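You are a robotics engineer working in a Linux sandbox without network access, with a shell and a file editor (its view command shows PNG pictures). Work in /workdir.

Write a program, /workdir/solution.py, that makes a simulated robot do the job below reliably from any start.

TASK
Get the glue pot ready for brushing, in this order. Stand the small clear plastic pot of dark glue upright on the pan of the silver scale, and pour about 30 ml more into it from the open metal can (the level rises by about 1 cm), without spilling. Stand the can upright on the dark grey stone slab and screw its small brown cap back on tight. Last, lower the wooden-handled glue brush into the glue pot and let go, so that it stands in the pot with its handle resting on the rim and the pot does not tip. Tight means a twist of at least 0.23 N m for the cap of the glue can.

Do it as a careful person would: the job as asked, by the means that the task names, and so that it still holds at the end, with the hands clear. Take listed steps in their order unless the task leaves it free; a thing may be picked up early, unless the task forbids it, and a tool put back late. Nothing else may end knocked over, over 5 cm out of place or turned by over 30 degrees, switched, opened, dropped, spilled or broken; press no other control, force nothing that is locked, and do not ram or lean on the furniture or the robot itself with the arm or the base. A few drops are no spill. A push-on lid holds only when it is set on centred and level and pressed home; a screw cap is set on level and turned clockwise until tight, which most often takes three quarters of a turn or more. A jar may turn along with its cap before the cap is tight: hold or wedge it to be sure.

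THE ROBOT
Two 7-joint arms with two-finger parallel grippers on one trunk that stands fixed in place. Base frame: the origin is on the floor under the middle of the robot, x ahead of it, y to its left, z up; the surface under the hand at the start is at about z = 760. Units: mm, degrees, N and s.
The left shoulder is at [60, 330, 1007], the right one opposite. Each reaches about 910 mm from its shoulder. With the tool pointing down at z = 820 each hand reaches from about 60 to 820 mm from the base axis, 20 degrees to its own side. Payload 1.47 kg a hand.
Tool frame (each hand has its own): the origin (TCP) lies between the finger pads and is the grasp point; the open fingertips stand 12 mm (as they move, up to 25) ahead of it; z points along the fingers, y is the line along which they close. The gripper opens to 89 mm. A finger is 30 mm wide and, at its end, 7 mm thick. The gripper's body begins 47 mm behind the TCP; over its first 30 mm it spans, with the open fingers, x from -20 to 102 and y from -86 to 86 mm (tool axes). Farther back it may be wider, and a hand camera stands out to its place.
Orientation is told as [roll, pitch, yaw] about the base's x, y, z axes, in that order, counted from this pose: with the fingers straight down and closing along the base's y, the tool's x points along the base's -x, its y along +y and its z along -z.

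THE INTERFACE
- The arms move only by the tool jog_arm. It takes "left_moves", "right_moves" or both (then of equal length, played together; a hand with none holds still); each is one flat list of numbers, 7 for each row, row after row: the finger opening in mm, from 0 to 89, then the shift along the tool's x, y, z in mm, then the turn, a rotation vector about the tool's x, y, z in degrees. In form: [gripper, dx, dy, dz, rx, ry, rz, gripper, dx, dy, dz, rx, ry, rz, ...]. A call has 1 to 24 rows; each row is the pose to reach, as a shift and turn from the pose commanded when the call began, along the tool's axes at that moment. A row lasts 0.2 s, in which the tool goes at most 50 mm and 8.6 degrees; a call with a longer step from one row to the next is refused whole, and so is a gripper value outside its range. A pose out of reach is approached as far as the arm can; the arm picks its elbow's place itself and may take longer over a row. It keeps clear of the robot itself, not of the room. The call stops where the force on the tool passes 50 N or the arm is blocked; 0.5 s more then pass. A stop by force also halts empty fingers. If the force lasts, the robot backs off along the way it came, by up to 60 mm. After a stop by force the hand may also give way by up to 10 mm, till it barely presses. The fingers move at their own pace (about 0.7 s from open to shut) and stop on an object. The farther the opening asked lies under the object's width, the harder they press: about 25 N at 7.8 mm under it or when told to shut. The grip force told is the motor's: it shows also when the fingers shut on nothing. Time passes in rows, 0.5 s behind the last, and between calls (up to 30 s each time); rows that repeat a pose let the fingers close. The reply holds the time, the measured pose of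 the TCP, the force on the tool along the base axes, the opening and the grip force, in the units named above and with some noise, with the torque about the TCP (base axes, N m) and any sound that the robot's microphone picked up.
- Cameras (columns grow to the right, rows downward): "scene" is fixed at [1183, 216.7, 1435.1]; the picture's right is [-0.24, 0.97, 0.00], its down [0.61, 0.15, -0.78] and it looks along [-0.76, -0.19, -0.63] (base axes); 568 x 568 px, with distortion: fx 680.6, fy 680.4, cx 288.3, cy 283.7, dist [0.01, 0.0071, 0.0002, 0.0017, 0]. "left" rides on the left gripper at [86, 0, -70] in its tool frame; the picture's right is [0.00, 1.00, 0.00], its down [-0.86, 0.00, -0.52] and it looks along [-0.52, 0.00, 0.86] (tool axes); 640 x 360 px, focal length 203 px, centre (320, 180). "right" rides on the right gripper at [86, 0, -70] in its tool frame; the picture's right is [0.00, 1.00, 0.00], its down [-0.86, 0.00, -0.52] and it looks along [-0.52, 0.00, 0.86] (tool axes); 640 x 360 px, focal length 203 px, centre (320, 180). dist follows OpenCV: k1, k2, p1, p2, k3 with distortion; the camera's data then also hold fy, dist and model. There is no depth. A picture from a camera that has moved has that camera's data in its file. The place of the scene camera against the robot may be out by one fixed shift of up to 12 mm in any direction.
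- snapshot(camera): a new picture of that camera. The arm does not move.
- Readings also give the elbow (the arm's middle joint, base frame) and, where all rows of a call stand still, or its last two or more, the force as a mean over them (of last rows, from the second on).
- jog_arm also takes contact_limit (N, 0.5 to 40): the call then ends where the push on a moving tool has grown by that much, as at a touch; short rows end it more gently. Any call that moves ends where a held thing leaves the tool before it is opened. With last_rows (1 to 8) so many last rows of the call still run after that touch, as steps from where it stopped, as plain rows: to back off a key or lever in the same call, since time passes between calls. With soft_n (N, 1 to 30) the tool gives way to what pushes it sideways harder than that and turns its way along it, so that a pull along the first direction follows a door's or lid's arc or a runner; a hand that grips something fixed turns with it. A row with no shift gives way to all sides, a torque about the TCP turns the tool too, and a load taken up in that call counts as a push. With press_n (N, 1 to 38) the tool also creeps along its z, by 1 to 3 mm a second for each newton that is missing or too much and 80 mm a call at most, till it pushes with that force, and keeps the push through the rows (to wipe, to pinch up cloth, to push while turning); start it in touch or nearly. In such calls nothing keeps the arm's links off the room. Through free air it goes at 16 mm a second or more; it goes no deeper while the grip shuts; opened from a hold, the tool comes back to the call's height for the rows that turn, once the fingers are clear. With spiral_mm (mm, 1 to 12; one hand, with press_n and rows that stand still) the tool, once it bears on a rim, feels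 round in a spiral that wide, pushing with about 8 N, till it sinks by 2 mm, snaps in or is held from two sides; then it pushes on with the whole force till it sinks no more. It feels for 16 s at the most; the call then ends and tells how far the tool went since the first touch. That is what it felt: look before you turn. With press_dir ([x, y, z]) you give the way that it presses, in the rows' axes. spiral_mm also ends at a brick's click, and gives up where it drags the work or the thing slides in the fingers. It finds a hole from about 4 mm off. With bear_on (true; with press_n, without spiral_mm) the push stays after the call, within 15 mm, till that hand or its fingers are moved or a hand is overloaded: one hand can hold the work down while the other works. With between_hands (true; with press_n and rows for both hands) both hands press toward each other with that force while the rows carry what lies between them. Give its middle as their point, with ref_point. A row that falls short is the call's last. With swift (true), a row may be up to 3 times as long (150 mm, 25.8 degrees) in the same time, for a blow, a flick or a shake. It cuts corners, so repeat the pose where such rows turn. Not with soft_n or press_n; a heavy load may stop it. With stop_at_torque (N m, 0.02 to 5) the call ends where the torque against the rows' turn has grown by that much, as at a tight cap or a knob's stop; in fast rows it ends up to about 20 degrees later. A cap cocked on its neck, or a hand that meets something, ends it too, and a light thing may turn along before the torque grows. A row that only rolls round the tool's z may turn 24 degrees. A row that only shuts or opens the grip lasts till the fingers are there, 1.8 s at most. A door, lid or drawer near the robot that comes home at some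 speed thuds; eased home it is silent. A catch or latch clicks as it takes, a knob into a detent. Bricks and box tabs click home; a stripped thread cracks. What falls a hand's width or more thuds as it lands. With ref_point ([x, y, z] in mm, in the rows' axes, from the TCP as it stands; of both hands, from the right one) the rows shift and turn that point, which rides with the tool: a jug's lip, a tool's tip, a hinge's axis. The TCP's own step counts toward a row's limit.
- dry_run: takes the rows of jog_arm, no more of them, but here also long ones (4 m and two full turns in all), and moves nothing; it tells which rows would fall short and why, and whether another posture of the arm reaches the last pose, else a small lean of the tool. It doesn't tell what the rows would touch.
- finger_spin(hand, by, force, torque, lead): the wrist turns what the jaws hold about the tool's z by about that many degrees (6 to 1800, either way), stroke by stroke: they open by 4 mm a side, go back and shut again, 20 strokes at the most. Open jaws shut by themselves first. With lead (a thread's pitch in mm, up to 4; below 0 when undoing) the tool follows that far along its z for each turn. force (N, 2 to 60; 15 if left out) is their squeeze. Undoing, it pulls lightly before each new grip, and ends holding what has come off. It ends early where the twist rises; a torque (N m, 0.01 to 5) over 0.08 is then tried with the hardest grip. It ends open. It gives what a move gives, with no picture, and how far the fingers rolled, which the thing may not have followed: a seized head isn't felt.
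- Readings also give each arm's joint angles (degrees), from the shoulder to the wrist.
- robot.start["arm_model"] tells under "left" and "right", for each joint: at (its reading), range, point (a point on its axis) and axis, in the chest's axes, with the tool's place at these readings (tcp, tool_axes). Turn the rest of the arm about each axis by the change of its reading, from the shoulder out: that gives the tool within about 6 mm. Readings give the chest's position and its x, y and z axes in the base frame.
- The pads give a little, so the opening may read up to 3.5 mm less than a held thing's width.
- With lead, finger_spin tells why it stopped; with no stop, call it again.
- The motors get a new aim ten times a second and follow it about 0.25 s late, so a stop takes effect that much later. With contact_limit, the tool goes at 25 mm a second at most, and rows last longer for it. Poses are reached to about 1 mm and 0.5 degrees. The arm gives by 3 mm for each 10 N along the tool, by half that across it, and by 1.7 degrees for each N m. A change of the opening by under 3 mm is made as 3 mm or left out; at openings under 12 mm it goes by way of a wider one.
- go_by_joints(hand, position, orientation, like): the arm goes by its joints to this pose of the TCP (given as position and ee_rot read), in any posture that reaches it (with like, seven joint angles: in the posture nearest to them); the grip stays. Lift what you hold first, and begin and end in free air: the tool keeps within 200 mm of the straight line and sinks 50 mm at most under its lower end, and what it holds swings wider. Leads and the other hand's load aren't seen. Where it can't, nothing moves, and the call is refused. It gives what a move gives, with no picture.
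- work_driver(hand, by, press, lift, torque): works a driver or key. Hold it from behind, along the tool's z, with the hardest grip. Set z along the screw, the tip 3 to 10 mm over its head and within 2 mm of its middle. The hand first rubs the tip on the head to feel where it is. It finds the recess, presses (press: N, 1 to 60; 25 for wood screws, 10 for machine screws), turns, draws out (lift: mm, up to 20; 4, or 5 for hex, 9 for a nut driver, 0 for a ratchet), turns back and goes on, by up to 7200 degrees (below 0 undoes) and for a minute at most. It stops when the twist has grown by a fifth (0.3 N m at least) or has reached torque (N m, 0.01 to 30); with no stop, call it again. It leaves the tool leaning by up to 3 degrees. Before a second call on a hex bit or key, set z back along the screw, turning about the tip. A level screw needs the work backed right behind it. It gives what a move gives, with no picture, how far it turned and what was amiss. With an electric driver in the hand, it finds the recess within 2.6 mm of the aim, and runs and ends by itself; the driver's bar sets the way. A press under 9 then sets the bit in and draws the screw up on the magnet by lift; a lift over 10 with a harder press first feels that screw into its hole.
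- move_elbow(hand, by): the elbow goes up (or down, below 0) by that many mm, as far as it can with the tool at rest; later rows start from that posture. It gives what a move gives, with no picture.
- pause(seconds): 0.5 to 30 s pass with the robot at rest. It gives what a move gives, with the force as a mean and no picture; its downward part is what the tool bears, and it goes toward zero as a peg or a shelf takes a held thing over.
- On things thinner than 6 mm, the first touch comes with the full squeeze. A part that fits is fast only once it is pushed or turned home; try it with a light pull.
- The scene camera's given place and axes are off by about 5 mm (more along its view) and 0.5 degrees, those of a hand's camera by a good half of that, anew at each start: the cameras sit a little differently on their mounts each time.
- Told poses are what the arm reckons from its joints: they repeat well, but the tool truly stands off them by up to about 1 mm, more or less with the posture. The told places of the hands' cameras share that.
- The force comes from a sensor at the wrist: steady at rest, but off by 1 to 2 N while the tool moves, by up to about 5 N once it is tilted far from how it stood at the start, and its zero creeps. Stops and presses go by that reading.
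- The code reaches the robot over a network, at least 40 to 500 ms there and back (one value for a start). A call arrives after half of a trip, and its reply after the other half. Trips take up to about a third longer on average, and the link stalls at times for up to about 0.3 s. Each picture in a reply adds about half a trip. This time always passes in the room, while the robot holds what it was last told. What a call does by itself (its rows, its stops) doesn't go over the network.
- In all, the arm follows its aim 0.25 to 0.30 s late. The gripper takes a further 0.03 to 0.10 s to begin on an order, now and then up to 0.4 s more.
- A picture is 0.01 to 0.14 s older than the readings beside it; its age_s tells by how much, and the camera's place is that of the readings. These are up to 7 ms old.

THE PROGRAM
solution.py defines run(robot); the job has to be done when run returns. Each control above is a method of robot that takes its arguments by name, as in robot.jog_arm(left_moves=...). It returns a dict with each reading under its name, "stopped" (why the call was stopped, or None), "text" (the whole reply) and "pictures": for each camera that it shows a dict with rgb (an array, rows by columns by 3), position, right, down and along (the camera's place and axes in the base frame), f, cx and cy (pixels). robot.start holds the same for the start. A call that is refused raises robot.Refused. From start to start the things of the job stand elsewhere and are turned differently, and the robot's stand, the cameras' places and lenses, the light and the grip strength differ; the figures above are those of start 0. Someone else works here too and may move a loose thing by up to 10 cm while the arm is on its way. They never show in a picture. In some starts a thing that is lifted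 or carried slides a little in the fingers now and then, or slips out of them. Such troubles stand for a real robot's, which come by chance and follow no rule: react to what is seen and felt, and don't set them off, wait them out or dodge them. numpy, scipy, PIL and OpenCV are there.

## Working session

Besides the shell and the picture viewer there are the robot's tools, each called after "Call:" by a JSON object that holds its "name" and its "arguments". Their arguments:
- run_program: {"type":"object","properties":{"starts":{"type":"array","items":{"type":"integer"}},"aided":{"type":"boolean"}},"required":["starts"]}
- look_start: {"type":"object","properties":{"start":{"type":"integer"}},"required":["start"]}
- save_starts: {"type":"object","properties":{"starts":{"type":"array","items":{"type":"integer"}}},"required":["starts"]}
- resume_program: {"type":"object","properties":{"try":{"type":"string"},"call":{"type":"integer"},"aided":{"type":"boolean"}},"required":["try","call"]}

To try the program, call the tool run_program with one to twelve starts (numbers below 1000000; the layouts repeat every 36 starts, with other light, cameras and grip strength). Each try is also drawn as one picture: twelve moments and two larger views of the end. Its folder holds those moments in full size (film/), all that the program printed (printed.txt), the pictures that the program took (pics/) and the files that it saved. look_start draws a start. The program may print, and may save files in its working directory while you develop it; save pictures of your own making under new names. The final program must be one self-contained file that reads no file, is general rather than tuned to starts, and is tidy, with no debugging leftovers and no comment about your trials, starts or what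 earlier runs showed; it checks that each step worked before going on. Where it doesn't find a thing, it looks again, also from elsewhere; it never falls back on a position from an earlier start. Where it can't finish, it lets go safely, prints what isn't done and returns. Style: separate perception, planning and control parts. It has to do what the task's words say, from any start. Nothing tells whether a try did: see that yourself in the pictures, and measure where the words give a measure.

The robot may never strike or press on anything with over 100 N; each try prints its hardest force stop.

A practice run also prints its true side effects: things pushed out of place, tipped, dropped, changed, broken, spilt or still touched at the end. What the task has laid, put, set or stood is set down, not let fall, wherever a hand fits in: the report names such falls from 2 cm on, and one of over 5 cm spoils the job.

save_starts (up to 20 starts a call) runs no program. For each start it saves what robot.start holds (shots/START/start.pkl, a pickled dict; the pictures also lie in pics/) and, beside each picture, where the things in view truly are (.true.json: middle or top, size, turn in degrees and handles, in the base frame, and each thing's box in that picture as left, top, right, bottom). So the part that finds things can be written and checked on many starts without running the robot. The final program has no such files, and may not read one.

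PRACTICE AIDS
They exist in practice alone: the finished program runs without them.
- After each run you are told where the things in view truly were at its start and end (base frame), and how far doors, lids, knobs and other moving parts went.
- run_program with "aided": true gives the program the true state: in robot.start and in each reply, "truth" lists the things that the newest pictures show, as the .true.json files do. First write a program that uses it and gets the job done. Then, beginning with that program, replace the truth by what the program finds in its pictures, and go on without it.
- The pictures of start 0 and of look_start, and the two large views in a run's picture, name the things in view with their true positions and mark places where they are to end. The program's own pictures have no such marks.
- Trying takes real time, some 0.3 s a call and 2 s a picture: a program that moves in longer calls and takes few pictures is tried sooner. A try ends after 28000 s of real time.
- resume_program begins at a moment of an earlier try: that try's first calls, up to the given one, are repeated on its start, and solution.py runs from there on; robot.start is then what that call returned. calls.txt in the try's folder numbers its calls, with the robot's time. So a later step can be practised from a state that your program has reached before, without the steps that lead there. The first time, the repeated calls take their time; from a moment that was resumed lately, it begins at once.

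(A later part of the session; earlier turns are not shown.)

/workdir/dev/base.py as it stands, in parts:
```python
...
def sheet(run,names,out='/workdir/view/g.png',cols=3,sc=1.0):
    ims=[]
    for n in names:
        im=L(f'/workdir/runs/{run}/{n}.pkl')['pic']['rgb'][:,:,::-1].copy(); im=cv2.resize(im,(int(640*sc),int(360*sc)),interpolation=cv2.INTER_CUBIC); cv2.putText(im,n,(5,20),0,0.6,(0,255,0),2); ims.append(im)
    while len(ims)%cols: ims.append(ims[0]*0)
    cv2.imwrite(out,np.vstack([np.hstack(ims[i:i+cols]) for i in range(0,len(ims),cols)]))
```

View /workdir/view/g.png

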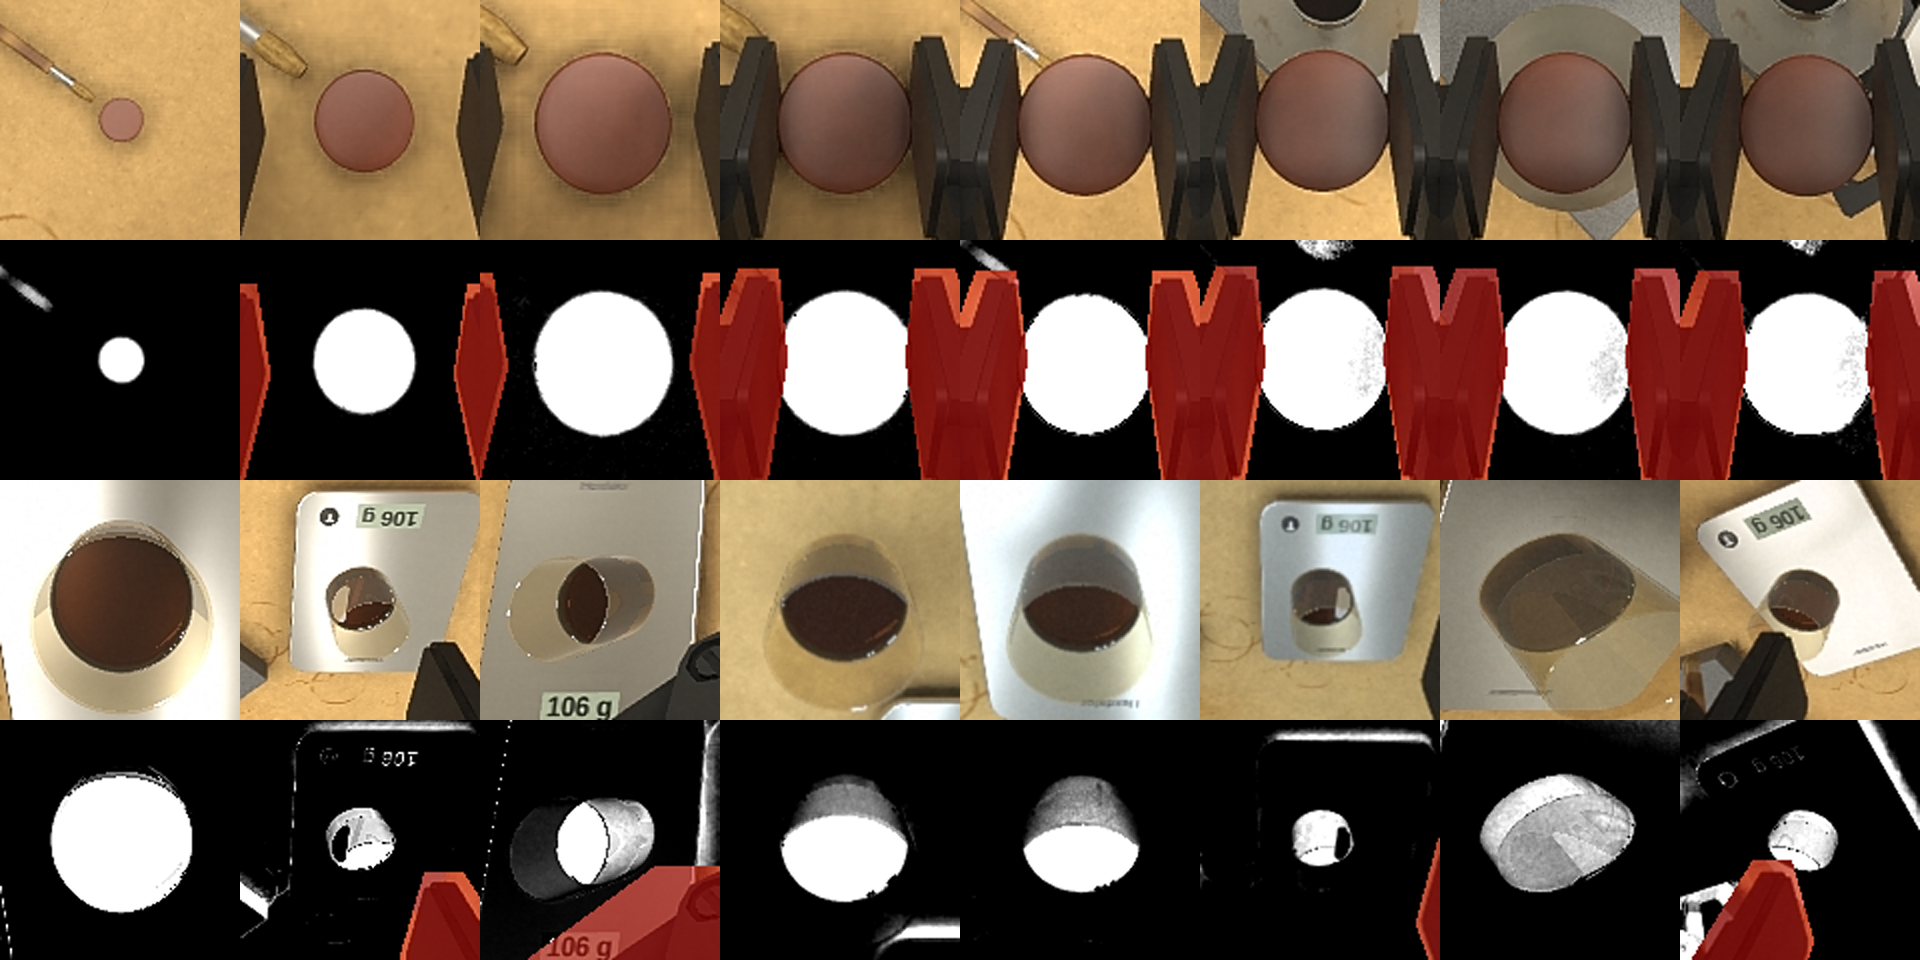

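```bash
cd /workdir/dev; python -c "
from base import *
sheet('010_start0',['can1','can2','can3','can5','can6','slab1','slab3','pot4','cap1','cap3','on0','on1'],sc=0.8)
"; cat ../runs/007_start1/solution.py | sed -n 20,80p; tail -75 ../runs/007_start1/printed.txt | cut -c1-260
```

```text
    b.move('left',grip=89,hold=3)
    b.move('left',[tp[0]-20,tp[1],920],D); b.snap('left','pot7'); tp=np.array(T['glue pot']['centre']); tp[2]=778
    b.move('left',[450,150,1050],D); b.snap('left','pot9'); can=np.array(T['refill can of glue']['centre']); can[2]=760
    arm=Arm(robot.start['arm_model']['left'],np.array(robot.start['chest position']))
    r=search(arm,can,pan,np.array(T['granite slab_top']['top']),T['granite slab_top']['yaw'],N=200); print(r)
    a=hv(r['gaz']); R=tool(r['gaz'],75); g=can+80*UP-4*a
    q,_=arm.ik((g-80*a+200*UP)[None],R[None],r['q0'][None],20)
    b.joints('left',g-80*a+200*UP,R,q[0]); b.snap('left','can1')
    b.move('left',g-80*a+90*UP,R); b.snap('left','can1b')
    b.move('left',g-70*a+15*UP,R); b.snap('left','can2')
    can=np.array(T['refill can of glue']['centre']); can[2]=760; g=can+80*UP-4*a
    b.move('left',g-35*a,R,step=15); b.snap('left','can3')
    b.move('left',g,R,step=5,contact_limit=5); b.snap('left','can4'); print(T['refill can of glue'])
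    print(b.wait(1)['left_mean force'])
    b.move('left',grip=0,hold=3); b.snap('left','can5')
    b.move('left',g+50*UP,R,step=15); b.snap('left','can6'); print(b.wait(1)['left_mean force']); print(T['refill can of glue'])
    pp=lambda t:[x[0] for x in pourpose(tp,[r['paz']],t)]
    p,R=pp(0)
    b.move('left',g+130*UP,step=25)
    b.move('left',p+UP*40,R,step=25,turn=4); b.snap('left','pour0')
    b.move('left',*pp(15),step=15,turn=3)
    b.move('left',*pp(30),step=15,turn=3)
    disp=pan+[-104,0,0]
    b.move('right',disp+[30,-180,110],D,grip=0); b.snap('right','r30')
    b.move('left',*pp(45),step=15,turn=3); b.snap('left','pour45')
    b.move('left',*pp(60),step=15,turn=3); b.snap('left','pour60')
    k=0
    def look(t):
        nonlocal k
        b.wait(0.5); pic=b.snap('right',f'r_{k}'); print('LOOK',k,t,b.last['t'],T['refill can of glue']['tilt']); k+=1
        g=planeview(pic,disp+[0,0,.5],[0,-1,0],[-1,0,0],(-25,25),(-8,8),sc=1,grid=0).mean(2); return (g-g.mean())/g.std()
    t=75; b.move('left',*pp(t),step=15,turn=3); ref=look(t)
    while t<110:
        t+=2; b.move('left',*pp(t),step=10,turn=2); g=look(t); c=(g*ref).mean(); print('corr',c); ref=g
        if c<0.93: break
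    b.snap('left','pourA')
    for i in range(6): look(t)
    b.snap('left','pourB'); b.snap('scene')
    t+=1; b.move('left',*pp(t),step=10,turn=2)
    for i in range(6): look(t)
    b.move('left',*pp(t-12),step=15,turn=6)
    for i in range(4): look(t-12)
    b.snap('left','pourC'); print('real',time.time()-t0)
left at [648. 199. 835.] err [ 0. -1.  0.] 0.2 q [27.4, 34.8, -18.3, 92.8, 12.8, 54.5, -175.5] F [-0.2, -0.4, -0.7] T [0.05, -0.04, 0.0] gap 68.0 27.6 None t 14.8
left at [649. 200. 818.] err [1. 0. 6.] 0.0 q [26.9, 36.2, -17.7, 93.5, 13.1, 52.3, -175.7] F [0.0, -0.1, 0.0] T [0.04, -0.03, 0.0] gap 68.0 27.6 stopped in row 8 (left hand): the force on the tool changed by as much as was asked; the commanded pose now lies o
left at [648. 200. 817.] err [-0. -0. -0.] 0.0 q [26.9, 36.2, -17.7, 93.5, 13.1, 52.3, -175.6] F [-0.1, -0.3, 0.0] T [0.05, -0.01, 0.0] gap 88.7 0.1 None t 20.9
left at [627. 199. 921.] err [-1. -1.  1.] 0.1 q [28.1, 24.6, -18.2, 93.4, 8.4, 63.2, -172.3] F [-0.4, -0.2, 0.1] T [0.01, -0.05, 0.0] gap 88.7 0.1 None t 22.6
left at [ 449.  150. 1050.] err [-1.  0.  0.] 0.2 q [37.4, -10.2, -11.4, 113.9, -2.2, 75.9, -153.3] F [-0.2, -0.2, 0.1] T [0.02, -0.02, 0.01] gap 88.7 0.1 None t 25.7
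{'n': np.int64(22), 'cl': np.float64(70.23468315248067), 'mg': np.float64(31.142343918302885), 'gaz': np.float64(-5.427881129266694), 'paz': np.float64(25.694979147194772), 'saz': np.float64(2.105094458737277), 'az0': np.float64(-38.785609958643995), 'az1': np
left joints [-27.2, 33.9, 97.3, 130.8, -117.2, 81.0, 118.0] [ -27.   36.   97.  131. -118.   83.  117.] [-0. -0.  0.] None 33.7
left at [476. -63. 930.] err [ 0.  0. -0.] 0.1 q [-10.2, 39.0, 76.1, 133.6, -127.0, 85.9, 130.5] F [-0.1, 0.0, -0.2] T [0.02, -0.02, 0.0] gap 88.7 0.0 None t 36.2
left at [485. -63. 855.] err [-0.  1. -0.] 0.1 q [-1.0, 48.0, 63.5, 131.2, -135.7, 90.2, 135.6] F [0.1, 0.1, -0.5] T [0.0, -0.05, -0.01] gap 88.7 0.0 None t 38.4
left at [520. -68. 840.] err [-0. -1. -0.] 0.1 q [0.1, 51.0, 59.1, 125.8, -139.6, 86.7, 134.5] F [-0.1, 0.1, -0.4] T [0.0, -0.05, -0.02] gap 88.7 0.1 None t 40.8
left at [554. -70. 840.] err [-1.  0. -0.] 0.1 q [-0.2, 52.3, 57.1, 120.8, -141.8, 82.5, 132.5] F [-0.8, -0.1, -0.8] T [0.01, -0.06, 0.0] gap 88.7 0.2 None t 44.2
{'name': 'refill can of glue', 'centre': [559.0, -71.0, 843.0], 'size': [86.0, 86.0, 166.0], 'yaw': 103.0, 'tilt': 0, 'foot_top_z': [760.0, 926.0]}
[-0.67, 0.03, -1.01]
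left at [555. -70. 840.] err [-0.  0.  0.] 0.3 q [-0.2, 52.3, 57.0, 120.8, -142.0, 82.6, 132.6] F [-0.4, -0.2, -0.2] T [0.0, 0.08, 0.02] gap 85.2 27.7 None t 48.9
left at [555. -72. 892.] err [-0. -1.  2.] 0.4 q [-4.7, 46.9, 63.0, 122.1, -137.4, 79.9, 129.0] F [0.3, -1.6, 0.6] T [0.03, 0.01, 0.05] gap 83.6 17.5 None t 51.4
[0.72, -1.84, 2.45]
{'name': 'refill can of glue', 'centre': [552.0, -71.0, 843.0], 'size': [86.0, 86.0, 166.0], 'yaw': 97.0, 'tilt': 0, 'foot_top_z': [760.0, 926.0]}
left at [556. -70. 970.] err [ 0.  0. -0.] 0.3 q [-12.4, 38.7, 72.5, 122.0, -129.2, 74.6, 122.9] F [0.7, 0.0, -5.1] T [0.0, -0.15, 0.0] gap 83.6 27.8 None t 55.9
left at [598. 294. 944.] err [-0. -0.  0.] 0.2 q [-66.0, 21.2, 85.5, 142.3, -127.5, 66.4, 137.5] F [-0.2, -0.1, -4.4] T [0.05, -0.05, 0.0] gap 83.6 27.6 None t 59.9
left at [605. 288. 911.] err [ 4. -0. 12.] 1.6 q [-46.1, 28.1, 69.1, 139.6, -128.1, 78.4, 125.7] F [-0.1, 1.7, 17.8] T [-0.03, -0.16, 0.01] gap 84.0 27.4 None t 62.9
left at [607. 274. 903.] err [ 2. -8.  4.] 1.9 q [-38.0, 30.2, 64.6, 136.8, -124.5, 82.6, 111.8] F [4.1, -5.4, 23.7] T [-0.83, -0.29, 0.04] gap 87.2 27.9 None t 65.2
right at [594.  40. 888.] err [-0.  0. -0.] 0.1 q [64.0, 49.8, -48.1, 71.3, 36.3, 74.0, -163.1] F [-0.3, 0.1, -0.3] T [-0.01, -0.05, -0.01] gap 0.0 22.2 None t 69.4
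left at [601. 280. 866.] err [ -8.   8. -17.] 2.7 q [-27.0, 36.3, 55.4, 134.4, -123.3, 91.5, 97.2] F [0.2, 0.0, -4.0] T [-0.12, -0.07, 0.0] gap 83.6 28.0 None t 73.1
left at [605. 282. 881.] err [1. 1. 0.] 0.3 q [-24.0, 36.0, 53.4, 133.1, -122.8, 95.3, 85.4] F [0.1, -0.1, -4.5] T [-0.12, -0.1, 0.01] gap 83.6 28.0 None t 75.9
left at [603. 286. 889.] err [1. 0. 0.] 0.2 q [-19.7, 35.5, 49.7, 132.7, -122.2, 98.6, 72.6] F [0.2, -0.7, -4.0] T [-0.17, -0.05, 0.07] gap 83.6 27.4 None t 78.9
LOOK 0 75 80.3 75
left at [603. 286. 889.] err [1. 0. 0.] 0.4 q [-19.2, 35.4, 49.3, 132.6, -122.0, 98.8, 70.5] F [-0.2, -0.4, -4.4] T [-0.13, -0.09, 0.01] gap 83.6 27.9 None t 82.2
LOOK 1 77 83.8 77
corr 0.970381731692106
left at [603. 288. 889.] err [1. 1. 0.] 0.5 q [-18.6, 35.5, 48.6, 132.6, -122.2, 99.4, 68.9] F [-0.1, -0.1, -4.2] T [-0.14, -0.06, 0.0] gap 83.6 27.4 None t 85.7
LOOK 2 79 87.1 79
corr 0.9964923176754197
left at [603. 288. 890.] err [1. 2. 0.] 0.1 q [-18.0, 35.6, 48.1, 132.5, -122.3, 100.0, 67.6] F [0.3, -0.4, -4.2] T [-0.15, -0.06, 0.06] gap 83.6 27.6 None t 89.3
LOOK 3 81 90.8 81
corr 0.9976699994230429
left at [603. 287. 890.] err [1. 1. 0.] 0.5 q [-17.1, 35.7, 47.5, 132.3, -122.2, 100.6, 65.5] F [-0.2, -0.1, -4.1] T [-0.16, -0.05, -0.02] gap 83.6 28.0 None t 92.9
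LOOK 4 83 94.4 83
corr 0.9959307170658711
left at [603. 287. 891.] err [ 1.  1. -0.] 0.4 q [-16.6, 35.8, 47.0, 132.3, -122.3, 100.9, 63.9] F [0.0, -0.3, -4.1] T [-0.14, -0.06, 0.02] gap 83.6 28.0 None t 96.5
LOOK 5 85 98.1 85
corr 0.997419658470271
left at [603. 286. 891.] err [ 0.  1. -0.] 0.3 q [-15.9, 35.9, 46.4, 132.2, -122.4, 101.5, 62.4] F [0.0, -0.3, -4.4] T [-0.1, -0.08, 0.02] gap 83.6 27.8 None t 100.1
LOOK 6 87 101.6 87
corr 0.9984944153698307
left at [603. 285. 892.] err [0. 0. 0.] 0.2 q [-16.3, 36.6, 47.0, 132.1, -123.0, 102.4, 60.2] F [-0.2, -0.5, -4.0] T [-0.15, -0.04, 0.01] gap 83.6 27.9 None t 103.8
LOOK 7 89 105.3 89
corr 0.9987772142223634
left at [604. 285. 894.] err [1. 1. 0.] 0.4 q [-15.6, 36.5, 46.4, 132.0, -123.1, 102.9, 58.4] F [0.4, -0.2, -4.2] T [-0.15, -0.05, 0.05] gap 83.6 27.8 None t 107.4
LOOK 8 91 109.0 91
corr 0.9988334918030911
left at [604. 284. 896.] err [1. 0. 0.] 0.2 q [-15.3, 36.2, 46.2, 131.9, -122.9, 102.9, 56.5] F [0.1, -0.1, -4.3] T [-0.12, -0.07, 0.0] gap 83.6 28.3 None t 111.2
LOOK 9 93 112.6 93
corr 0.9989627320173012
left at [604. 284. 898.] err [1. 0. 0.] 0.4 q [-14.6, 36.2, 45.6, 131.8, -123.1, 103.5, 54.6] F [0.3, -0.3, -4.0] T [-0.14, -0.03, 0.03] gap 83.6 27.9 None t 114.5
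LOOK 10 95 116.1 95
corr 0.6407840136789111
LOOK 11 95 118.9 95
LOOK 12 95 121.1 95
LOOK 13 95 123.3 95
LOOK 14 95 125.6 95
LOOK 15 95 127.9 95
LOOK 16 95 130.0 95
left at [604. 284. 900.] err [1. 1. 1.] 0.4 q [-14.7, 35.7, 45.7, 131.9, -122.8, 102.9, 53.5] F [0.1, -0.4, -3.2] T [-0.09, -0.03, 0.04] gap 83.6 27.6 None t 133.2
LOOK 17 96 134.7 96
LOOK 18 96 136.9 96
LOOK 19 96 139.2 96
LOOK 20 96 141.3 96
LOOK 21 96 143.5 96
LOOK 22 96 145.7 96
left at [603. 287. 890.] err [ 1.  1. -0.] 0.4 q [-17.1, 35.8, 47.4, 132.4, -122.5, 100.8, 64.6] F [0.2, -0.7, -2.9] T [-0.13, -0.02, 0.1] gap 83.6 27.8 None t 147.8
LOOK 23 84 149.3 84
LOOK 24 84 151.5 84
LOOK 25 84 153.7 84
LOOK 26 84 155.9 84
real 812.7327518463135
```

View /workdir/view/g.png

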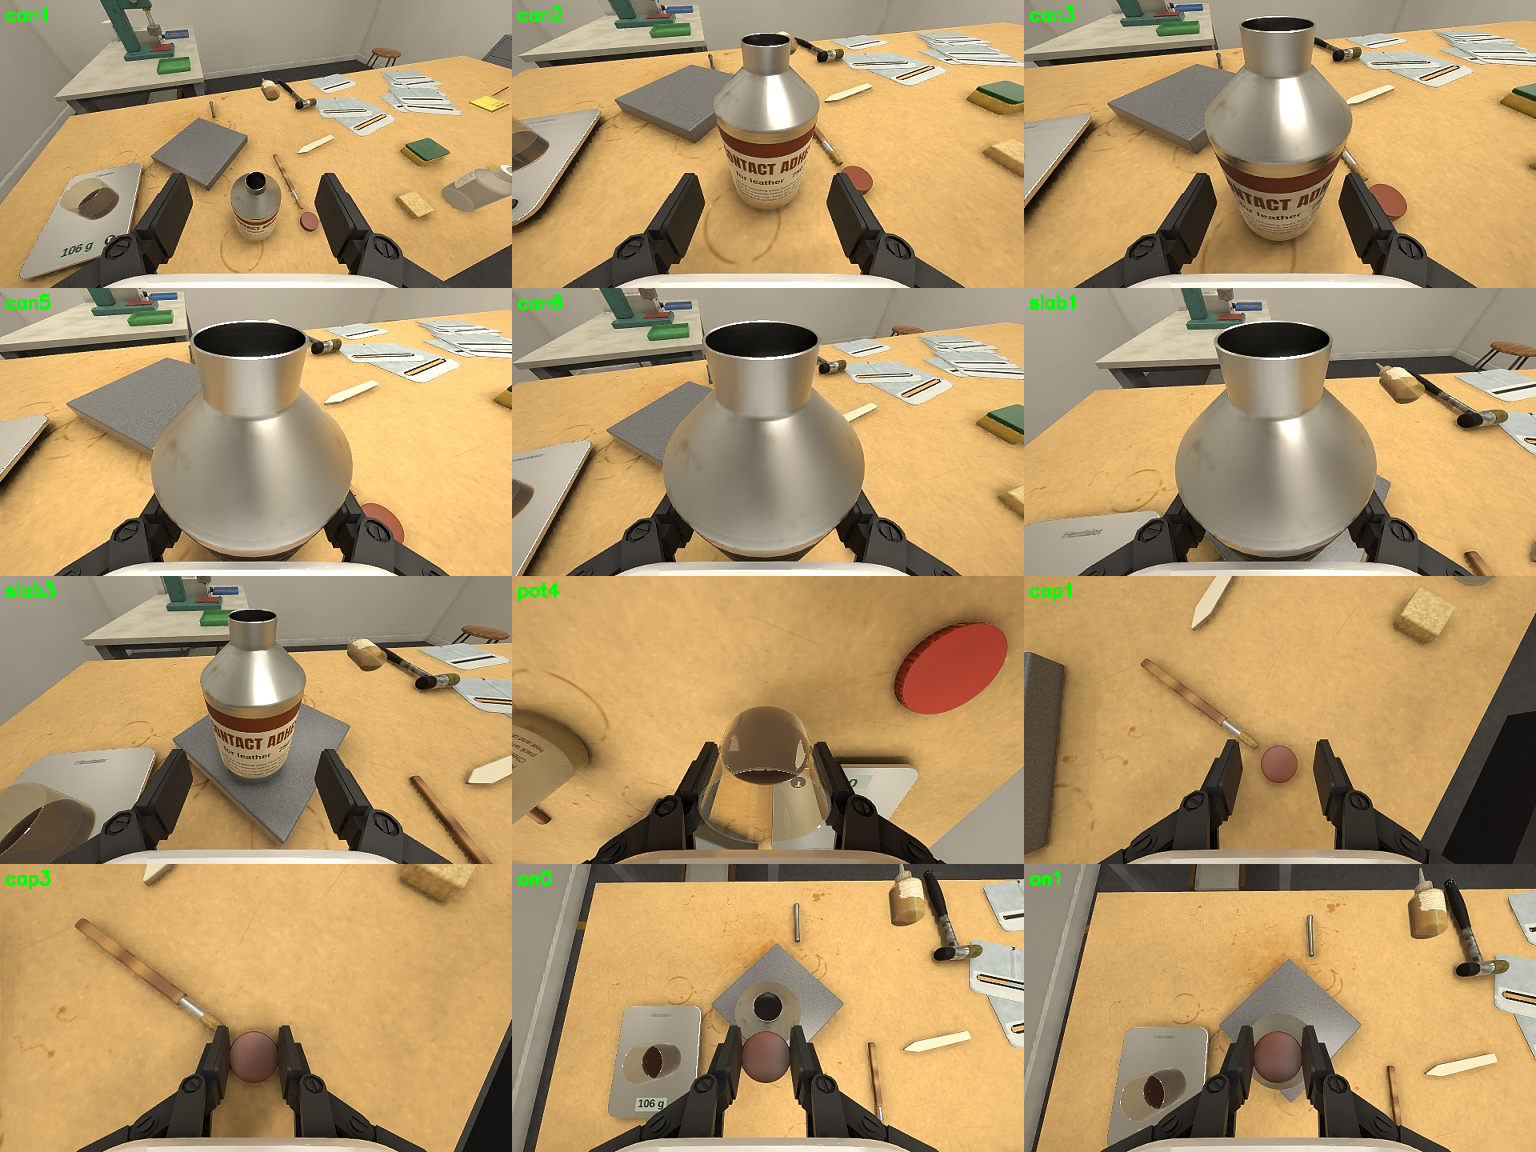

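```bash
cd /workdir; sed -n 5,60p runs/009_start0/solution.py; cat runs/009_start0/printed.txt | cut -c1-250 | tail -30; sed -n 5,60p runs/008_start0/solution.py | tail -25; cat runs/012_start0/printed.txt | cut -c1-330 | tail -60
```

```text
from search2 import search,pourpose,Arm
from summ import truth
from ocr import read
def run(robot):
    t0=time.time()
    b=Bot(robot); T=b.truth; T0=truth(0); b.grip['left']=0; b.grip['right']=0
    pan=np.array(T0['glue scale pan_top']['top']); slab=np.array(T0['granite slab_top']['top']); cap=np.array(T0['cap of the glue can']['centre'])
    tp=np.array([598,250,778.]); D=tool(0,0,180)
    pp=lambda t:[x[0] for x in pourpose(tp,[21.78],t)]
    k=0
    def look(t):
        nonlocal k
        r=read(b.snap('right',f'r_{k}'),pan+[-104,0,.5]); print('LOOK',k,t,b.last['t'],r,round(time.time()-t0)); k+=1; return r[0]
    b.move('left',*pp(84),step=10,turn=3); w=look(84)
    for t,n in [(90,4),(91,4),(92,4),(92,4),(93,4),(93,2),(94,2),(94,6),(95,4),(96,4),(97,4),(98,4)]:
        b.path('left',[pp(t)]*(n+1)+[pp(t-8)]*2,turn=2.7); w=look((t,n))
        if t==92: b.wait(.5); look('settled')
        if w>160: break
    b.wait(1); look('end'); b.snap('left','pourA'); b.snap('scene','scA')
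    b.move('right',[380,-330,1080],D)
    b.path('left',[pp(t) for t in (75,60,45,30,15,0)],step=15,turn=4)
    p,R=pp(0); b.move('left',p+100*UP); b.snap('left','up')
    spot=slab+[-40,10,1]; saz=-5; R=tool(saz,75); a=hv(saz)
    b.move('left',spot+UP*200-4*a,R,step=20,turn=4); b.snap('left','slab0')
    b.move('left',spot+UP*100-4*a,R,step=15); b.snap('left','slab1')
    b.move('left',spot+UP*70-4*a,R,step=2,contact_limit=4); b.snap('left','slab2'); print(T['refill can of glue'])
    b.move('left',grip=89,hold=2); p=b.aim['left'][0]
    b.move('left',p-70*a+15*UP,step=10); b.snap('left','slab3'); print(T['refill can of glue'])
    b.move('left',p-120*a+200*UP); b.snap('left','slab4')
    print('real',time.time()-t0)
left at [558. 338. 890.] err [ 0. -0. -0.] 0.1 q [-37.6, 31.6, 59.1, 147.7, -131.7, 100.2, 67.7] F [0.0, 0.1, -4.8] T [-0.03, -0.07, -0.02] gap 83.6 23.0 None t 123.2
LOOK 0 84 123.2 (113, 0.95, 0.12) 6
LOOK 1 (90, 4) 126.6 (114, 0.96, 0.39) 65
LOOK 2 (91, 4) 130.3 (116, 0.95, 0.11) 148
LOOK 3 (92, 4) 133.9 (121, 0.96, 0.25) 232
LOOK 4 settled 135.6 (121, 0.96, 0.25) 267
LOOK 5 (92, 4) 139.1 (126, 0.95, 0.11) 326
LOOK 6 settled 140.7 (126, 0.95, 0.11) 355
LOOK 7 (93, 4) 144.4 (134, 0.95, 0.13) 408
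LOOK 8 (93, 2) 147.4 (138, 0.95, 0.12) 462
LOOK 9 (94, 2) 150.7 (143, 0.95, 0.12) 513
LOOK 10 (94, 6) 154.5 (153, 0.94, 0.11) 567
LOOK 11 (95, 4) 158.2 (163, 0.95, 0.11) 623
LOOK 12 end 160.3 (163, 0.95, 0.1) 646
right at [ 380. -329. 1080.] err [-0.  1.  0.] 0.1 q [60.1, -44.9, -39.1, 125.0, -26.3, 92.4, -151.0] F [-0.4, -0.2, 0.2] T [0.01, -0.06, 0.0] gap 0.0 20.5 None t 165.0
left at [ 555.  347. 1004.] err [ 0. -0. -0.] 0.3 q [-102.4, 46.9, 113.6, 154.1, -135.1, 67.4, 115.5] F [0.2, -0.4, -3.7] T [0.0, 0.03, 0.06] gap 83.6 22.8 None t 171.9
left at [667.  30. 989.] err [-0. -1. -1.] 0.4 q [-31.6, 45.3, 75.6, 116.9, -139.8, 60.5, 114.2] F [1.1, -0.8, -3.5] T [0.01, 0.09, 0.08] gap 83.6 23.0 None t 176.6
left at [666.  30. 889.] err [-1. -1. -1.] 0.4 q [-24.6, 54.4, 65.2, 117.7, -151.8, 66.7, 121.7] F [0.8, -1.1, -3.4] T [0.03, 0.1, 0.14] gap 83.6 22.9 None t 179.2
left at [667.  31. 883.] err [ 0. -0. 23.] 0.4 q [-24.0, 54.9, 64.4, 117.4, -152.4, 66.9, 122.1] F [1.5, -0.8, -2.0] T [0.0, 0.09, 0.09] gap 83.6 23.2 stopped in row 6 (left hand): the force on the tool changed by as much as was asked; the commanded 
{'name': 'refill can of glue', 'centre': [672.0, 31.0, 874.0], 'size': [86.0, 86.0, 166.0], 'yaw': -82.0, 'tilt': 1, 'foot_top_z': [790.0, 958.0]}
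left at [667.  30. 883.] err [-0. -0. -0.] 0.4 q [-24.1, 55.0, 64.5, 117.5, -152.8, 66.9, 122.5] F [1.0, -0.8, 0.2] T [0.01, 0.08, 0.09] gap 88.8 0.0 None t 183.7
left at [597.  37. 898.] err [-0. -0.  0.] 0.5 q [-29.6, 47.2, 71.0, 131.5, -147.9, 72.8, 126.9] F [1.1, -0.9, 0.2] T [0.02, 0.09, 0.09] gap 88.8 0.2 None t 186.3
{'name': 'refill can of glue', 'centre': [674.0, 31.0, 873.0], 'size': [86.0, 86.0, 166.0], 'yaw': -82.0, 'tilt': 0, 'foot_top_z': [790.0, 956.0]}
left at [ 548.   42. 1083.] err [-0.  0. -0.] 0.5 q [-58.7, 39.6, 111.2, 134.9, -122.8, 66.7, 108.4] F [0.9, -0.9, 0.0] T [0.01, 0.05, 0.1] gap 88.8 0.2 None t 188.5
real 760.7646472454071
    k=0
    def look(t):
        nonlocal k
        pic=b.snap('right',f'r_{k}'); print('LOOK',k,t,b.last['t']); k+=1
    b.move('left',*pp(90),step=10,turn=2); look(90)
    for t in [91,92,92.5,93,93.5,94,94.5]:
        b.move('left',*pp(t),step=10,turn=2); look(t); b.wait(.5); look(t); b.wait(1); look(t)
    b.snap('left','pourA')
    b.move('left',*pp(80),step=15,turn=6); look(80); b.wait(2); look(80)
    b.move('right',[380,-330,1080],D)
    for t in (60,45,30,15,0): b.move('left',*pp(t),step=15,turn=4)
    b.snap('left','up')
    spot=slab+[-40,10,1]; saz=-5; R=tool(saz,75); a=hv(saz)
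    b.move('left',spot+UP*190-4*a,R,step=20,turn=4); b.snap('left','slab0')
    b.move('left',spot+UP*100-4*a,R,step=15); b.snap('left','slab1')
    b.move('left',spot+UP*70-4*a,R,step=2,contact_limit=4); b.snap('left','slab2'); print(T['refill can of glue'])
    b.move('left',grip=89,hold=2); p=b.aim['left'][0]
    b.move('left',p-70*a+15*UP,step=10); b.snap('left','slab3'); print(T['refill can of glue'])
    b.move('left',p-120*a+200*UP); b.snap('left','slab4')
    arm=Arm(L('/workdir/shots/0/start.pkl')['arm_model']['left'],np.array([0,0,1007.]))
    az=np.degrees(np.arctan2(cap[1]-330,cap[0]-60)); R=tool(az,45); p=cap-60*hv(az)+UP*250
    q,e=arm.ik(p[None],R[None],np.array([[-20,10,-10,100,0,90,20.]]),30); print(q,e)
    b.joints('left',p,R,q[0]); b.snap('left','cap0')
    b.move('left',cap-40*hv(az)+UP*90,R,grip=55); b.snap('left','cap1'); b.snap('scene','sc')
    print('real',time.time()-t0)
right at [667.9  35.  844.5] err [-0.   0.9 -0.5] 0.1 q [38.5, 44.6, -20.2, 104.4, 139.1, 64.4, -147.9] F [0.6, 1.0, 1.2] T [-0.19, 0.11, 0.0] gap 88.8 0.0 None t 87.7
right at [668.4  34.  844.7] err [ 0.5 -0.1 -0.3] 0.1 q [38.5, 44.6, -20.2, 104.5, 139.0, 64.3, -147.9] F [0.8, 0.7, 1.2] T [-0.14, 0.08, -0.02] gap 85.5 24.8 None t 89.5
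m left [617.6, 40.9, 1005.3] [0.2, 42.1, 180.0] q [  5.  11.  27. 112. -54.  31.  71.] F [0.1, -0.6, 0.3] T [0.02, 0.08, 0.03] gap 36.6 24.6  t 91.9
    cap [622.0, 42.0, 982.0] 144.0 0 can [672.0, 41.0, 873.0] -79.0 0 R [1.0, 0.9, 1.3] [-0.27, 0.15, -0.01]
a left [668.8, 41.4, 992.1] [0.4, 42.0, 180.0] q [  3.  20.  28. 103. -58.  32.  70.] F [0.6, -0.7, 0.5] T [0.05, 0.13, 0.05] gap 36.6 24.8  t 93.6
    cap [673.0, 42.0, 969.0] 144.0 0 can [672.0, 41.0, 873.0] -79.0 0 R [0.4, 0.5, 1.3] [-0.11, 0.13, 0.0]
b left [668.7, 41.8, 986.5] [0.4, 42.0, -180.0] q [  4.  21.  28. 103. -58.  32.  71.] F [0.8, -0.2, 1.3] T [0.03, 0.13, 0.03] gap 36.6 25.0 stopped in row 8 (left hand): the force on the tool changed by as much as was asked; the c t 96.7
    cap [673.0, 42.0, 963.0] 144.0 0 can [672.0, 41.0, 873.0] -79.0 0 R [0.6, 0.6, 1.4] [-0.15, 0.06, 0.08]
c left [666.9, 40.8, 976.9] [0.1, 43.0, 179.8] q [  5.  21.  26. 104. -62.  30.  74.] F [1.0, -0.1, 1.4] T [-0.01, 0.09, 0.02] gap 36.6 24.9 stopped in row 3 (left hand): it sank and bears again, or is held from two sides; the comm t 104.8
    cap [671.0, 41.0, 954.0] 145.0 0 can [671.0, 42.0, 873.0] -79.0 0 R [-1.1, 0.9, 1.8] [-0.34, 0.15, -0.02]
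taken
w left [667.0, 40.8, 976.9] [0.1, 43.0, 179.8] q [  5.  21.  26. 104. -62.  30.  74.] F [1.0, 0.0, 0.8] T [-0.06, 0.1, 0.02] gap 36.6 24.8  t 106.9
axis [671.5  40.8 790. ]
s0 left [668.8, 44.1, 976.6] [-0.1, 41.9, 129.7] q [-36.  40.  66. 106. -35.  21.  -9.] F [1.4, -0.7, 0.4] T [0.14, 0.16, 0.0] gap 36.6 24.6  t 109.7
    cap [671.0, 41.0, 953.0] 95.0 0 can [671.0, 42.0, 873.0] -79.0 0 R [-0.2, 1.8, 2.0] [-0.27, 0.16, -0.05]
left at [668.9  44.2 976.6] err [ 0.3 -0.  -0.3] 0.1 q [-35.8, 40.1, 66.2, 106.3, -35.0, 20.6, -8.9] F [1.0, -1.1, 0.6] T [0.14, 0.14, -0.02] gap 48.1 0.1 None t 111.3
 left [666.7, 40.9, 977.1] [-0.1, 42.2, 179.8] q [  8.  21.  23. 104. -59.  30.  72.] F [0.4, -0.5, 0.3] T [0.03, 0.08, 0.04] gap 48.1 0.1  t 113.5
left at [667.1  40.6 977.2] err [ 0.1 -0.2  0.3] 0.3 q [7.8, 20.8, 22.9, 103.6, -58.7, 30.0, 71.9] F [-0.1, 0.1, 0.5] T [0.01, 0.09, 0.04] gap 36.6 24.5 None t 115.0
s1 left [668.7, 43.9, 976.7] [0.0, 42.1, 130.0] q [-35.  39.  65. 107. -32.  20. -10.] F [1.1, -0.6, 0.4] T [0.16, 0.12, 0.0] gap 36.6 24.7  t 117.9
    cap [671.0, 41.0, 953.0] 45.0 0 can [672.0, 41.0, 873.0] -79.0 0 R [-0.2, 0.7, 1.3] [-0.26, 0.18, -0.03]
left at [668.8  43.9 976.8] err [ 0.2 -0.3 -0.1] 0.2 q [-35.1, 38.8, 65.0, 106.7, -32.4, 19.6, -10.4] F [1.0, -1.0, 0.3] T [0.11, 0.13, -0.04] gap 48.1 0.1 None t 119.5
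 left [667.3, 40.6, 977.3] [0.3, 42.0, -179.9] q [ 10.  20.  20. 104. -57.  29.  71.] F [0.5, -0.5, 0.3] T [0.04, 0.09, 0.05] gap 48.1 0.0  t 121.7
left at [667.4  40.7 977.2] err [ 0.4 -0.1  0.3] 0.1 q [10.2, 20.5, 20.1, 103.7, -56.8, 29.3, 70.9] F [0.2, -0.5, 0.5] T [0.06, 0.1, 0.04] gap 36.6 24.9 None t 123.5
s2 left [668.8, 44.0, 976.9] [-0.1, 41.9, 129.7] q [-35.  39.  65. 107. -32.  20. -11.] F [1.0, -0.7, 0.3] T [0.05, 0.22, -0.03] gap 36.6 24.7  t 126.3
    cap [672.0, 41.0, 952.0] -5.0 0 can [672.0, 42.0, 873.0] -79.0 0 R [1.1, 1.9, 1.3] [-0.16, 0.12, -0.02]
left at [668.9  44.1 977. ] err [ 0.3 -0.1  0.1] 0.1 q [-34.9, 38.7, 64.8, 106.6, -31.7, 19.8, -11.1] F [1.1, -0.9, 0.4] T [0.11, 0.15, -0.04] gap 47.7 0.0 None t 127.9
 left [667.1, 40.6, 976.8] [-0.1, 42.3, 179.5] q [ 14.  20.  16. 104. -56.  28.  70.] F [0.4, -0.6, 0.6] T [0.06, 0.12, 0.04] gap 47.7 0.1  t 130.1
left at [667.1  40.5 976.9] err [ 0.1 -0.3  0. ] 0.3 q [13.6, 19.9, 16.1, 104.1, -55.6, 28.1, 70.2] F [0.6, -0.8, 0.6] T [0.04, 0.13, 0.04] gap 36.6 24.5 None t 131.6
s3 left [669.1, 44.1, 976.6] [-0.1, 42.0, 129.7] q [-34.  38.  64. 107. -29.  19. -13.] F [0.3, -0.9, 0.6] T [0.06, 0.17, -0.02] gap 36.6 24.5  t 134.4
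    cap [672.0, 41.0, 952.0] -55.0 0 can [672.0, 41.0, 873.0] -79.0 0 R [1.4, 1.4, 1.2] [-0.28, 0.15, -0.03]
left at [669.2  44.  976.7] err [ 0.6 -0.2 -0.2] 0.1 q [-34.2, 37.7, 63.9, 106.8, -29.3, 19.3, -12.8] F [0.9, -1.1, 0.5] T [0.15, 0.13, -0.01] gap 47.7 0.1 None t 136.1
 left [667.7, 40.4, 977.0] [-0.1, 42.1, 179.7] q [ 16.  20.  14. 104. -54.  28.  69.] F [0.4, -0.6, 0.5] T [0.05, 0.11, 0.04] gap 47.7 0.0  t 138.2
left at [667.5  40.4 977. ] err [ 0.5 -0.4  0.1] 0.2 q [15.8, 19.9, 13.6, 103.9, -54.1, 27.8, 69.3] F [0.5, -0.7, 0.7] T [0.09, 0.11, 0.03] gap 36.6 24.9 None t 140.0
s4 left [668.9, 44.1, 976.3] [-0.3, 42.0, 129.8] q [-33.  36.  62. 107. -26.  18. -14.] F [0.6, -0.9, 0.5] T [0.28, 0.08, 0.11] gap 36.6 24.4  t 142.9
    cap [672.0, 42.0, 951.0] -104.0 0 can [672.0, 42.0, 873.0] -79.0 0 R [0.5, 2.1, 1.4] [-0.28, 0.16, -0.08]
left at [668.9  44.1 976.4] err [ 0.3 -0.1 -0.5] 0.4 q [-33.2, 36.3, 62.3, 107.2, -26.4, 18.4, -14.5] F [1.0, -0.9, 0.3] T [0.11, 0.13, -0.03] gap 47.7 0.1 None t 144.5
 left [667.6, 41.2, 976.8] [0.1, 42.0, 179.9] q [ 19.  20.  10. 104. -52.  27.  68.] F [0.6, -0.3, 0.3] T [0.02, 0.11, 0.03] gap 47.7 0.1  t 146.6
left at [667.2  40.7 976.7] err [ 0.2 -0.1 -0.2] 0.1 q [18.7, 19.5, 10.2, 104.3, -52.2, 26.8, 68.2] F [0.1, -0.1, 0.7] T [0.02, 0.11, -0.03] gap 36.6 24.4 None t 148.4
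s5 left [667.4, 41.8, 976.7] [0.2, 41.9, 166.6] q [ 10.  19.  15. 108. -44.  16.  49.] F [0.3, -0.8, 0.4] T [0.1, 0.1, -0.15] gap 36.6 25.1 stopped in row 4 (left hand): the torque grew by the amount asked; the commanded pose is n t 150.3
    cap [672.0, 41.0, 951.0] -117.0 0 can [672.0, 41.0, 873.0] -79.0 0 R [0.3, 0.9, 1.3] [-0.22, 0.09, 0.17]
left at [667.3  41.6 976.8] err [-0.1 -0.2  0.1] 0.7 q [10.8, 18.8, 14.9, 108.2, -45.0, 16.4, 49.7] F [0.8, -0.9, 0.4] T [0.08, 0.13, 0.05] gap 47.7 0.0 None t 151.9
 left [667.3, 41.3, 977.2] [0.0, 42.1, -179.6] q [ 24.  19.   4. 104. -50.  26.  68.] F [0.7, -0.5, 0.7] T [0.03, 0.15, 0.03] gap 47.7 0.0  t 154.7
left at [667.1  40.6 977.4] err [ 0.1 -0.2  0.5] 0.6 q [24.2, 19.2, 4.0, 104.5, -49.7, 26.1, 67.6] F [0.3, -0.5, 0.5] T [0.02, 0.09, 0.0] gap 36.6 24.3 None t 156.5
s6 left [666.9, 40.9, 977.5] [0.1, 42.1, 177.9] q [ 23.  19.   4. 105. -49.  24.  64.] F [-0.6, -1.1, 1.0] T [-0.04, 0.15, -0.41] gap 36.6 25.2 stopped in row 2 (left hand): the torque grew by the amount asked; the commanded pose is n t 157.7
    cap [672.0, 41.0, 951.0] -120.0 0 can [671.0, 41.0, 873.0] -79.0 0 R [1.1, 0.6, 1.2] [-0.22, 0.16, 0.38]
left at [666.9  40.7 977.5] err [ 0.  -0.2  0. ] 0.6 q [23.5, 19.0, 4.2, 105.2, -48.9, 24.3, 65.1] F [0.3, -0.3, 0.6] T [0.02, 0.1, 0.02] gap 48.1 0.1 None t 159.3
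 left [667.1, 40.4, 977.5] [-0.2, 42.1, -179.7] q [ 29.  19.  -2. 105. -47.  25.  66.] F [0.6, -0.4, 0.5] T [0.04, 0.13, 0.05] gap 48.1 0.0  t 162.4
left at [666.9  40.6 977.4] err [-0.1 -0.2  0.5] 0.7 q [29.4, 19.2, -1.7, 104.7, -47.0, 25.2, 66.0] F [0.3, 0.4, 0.6] T [0.05, 0.12, 0.03] gap 36.6 24.9 None t 164.2
s7 left [666.9, 40.9, 977.4] [-0.1, 42.0, 177.9] q [ 28.  19.  -1. 106. -46.  23.  63.] F [-0.9, -1.2, 1.7] T [0.0, 0.16, -0.38] gap 36.6 24.6 stopped in row 3 (left hand): the torque grew by the amount asked; the commanded pose is n t 165.4
    cap [671.0, 41.0, 951.0] -123.0 0 can [671.0, 41.0, 873.0] -79.0 0 R [0.6, 0.3, 1.3] [-0.23, 0.14, 0.36]
left at [666.8  40.5 977.4] err [-0.1 -0.4  0. ] 0.6 q [28.7, 18.9, -1.5, 105.5, -46.2, 23.4, 63.7] F [0.6, -0.7, 0.7] T [0.06, 0.15, 0.06] gap 47.7 0.1 None t 167.0
 left [667.2, 41.8, 977.1] [0.2, 42.4, -179.6] q [ 34.  19.  -8. 106. -45.  23.  65.] F [0.1, -0.4, 0.5] T [0.03, 0.08, 0.03] gap 47.7 0.1  t 169.8
left at [667.6  40.7 977.4] err [ 0.6 -0.1  0.5] 0.7 q [34.3, 19.2, -7.5, 105.3, -44.4, 23.4, 64.6] F [0.3, -0.4, 0.5] T [0.01, 0.08, 0.03] gap 36.6 24.6 None t 171.2
s8 left [667.6, 41.1, 977.4] [0.2, 42.3, 178.1] q [ 33.  19.  -7. 106. -43.  21.  62.] F [0.2, -0.5, 1.0] T [0.04, 0.13, -0.34] gap 36.6 25.1 stopped in row 2 (left hand): the torque grew by the amount asked; the commanded pose is n t 172.4
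    cap [671.0, 42.0, 951.0] -126.0 0 can [671.0, 42.0, 873.0] -80.0 0 R [0.1, 0.2, 1.6] [-0.19, 0.17, 0.34]
left at [667.6  41.1 977.3] err [ 0.   0.  -0.1] 1.1 q [33.8, 19.0, -7.3, 105.8, -43.8, 22.2, 63.0] F [0.5, -0.4, 0.5] T [0.04, 0.1, 0.05] gap 47.7 0.1 None t 174.0
 left [667.4, 40.9, 977.4] [-0.2, 42.0, -179.6] q [ 39.  20. -13. 105. -41.  23.  62.] F [0.5, -0.5, 0.2] T [0.02, 0.11, 0.03] gap 47.7 0.0  t 176.8
left at [667.5  40.8 977.5] err [0.5 0.  0.6] 0.8 q [39.1, 19.5, -12.6, 105.2, -41.0, 23.3, 62.4] F [0.5, -0.6, 0.3] T [0.03, 0.06, 0.02] gap 36.6 24.4 None t 178.1
w left [667.5, 40.7, 977.4] [-0.6, 42.0, -180.0] q [ 39.  20. -13. 105. -41.  23.  62.] F [0.2, -0.6, 0.4] T [0.11, 0.1, -0.01] gap 36.6 24.8  t 179.4
real 307.71368885040283
```

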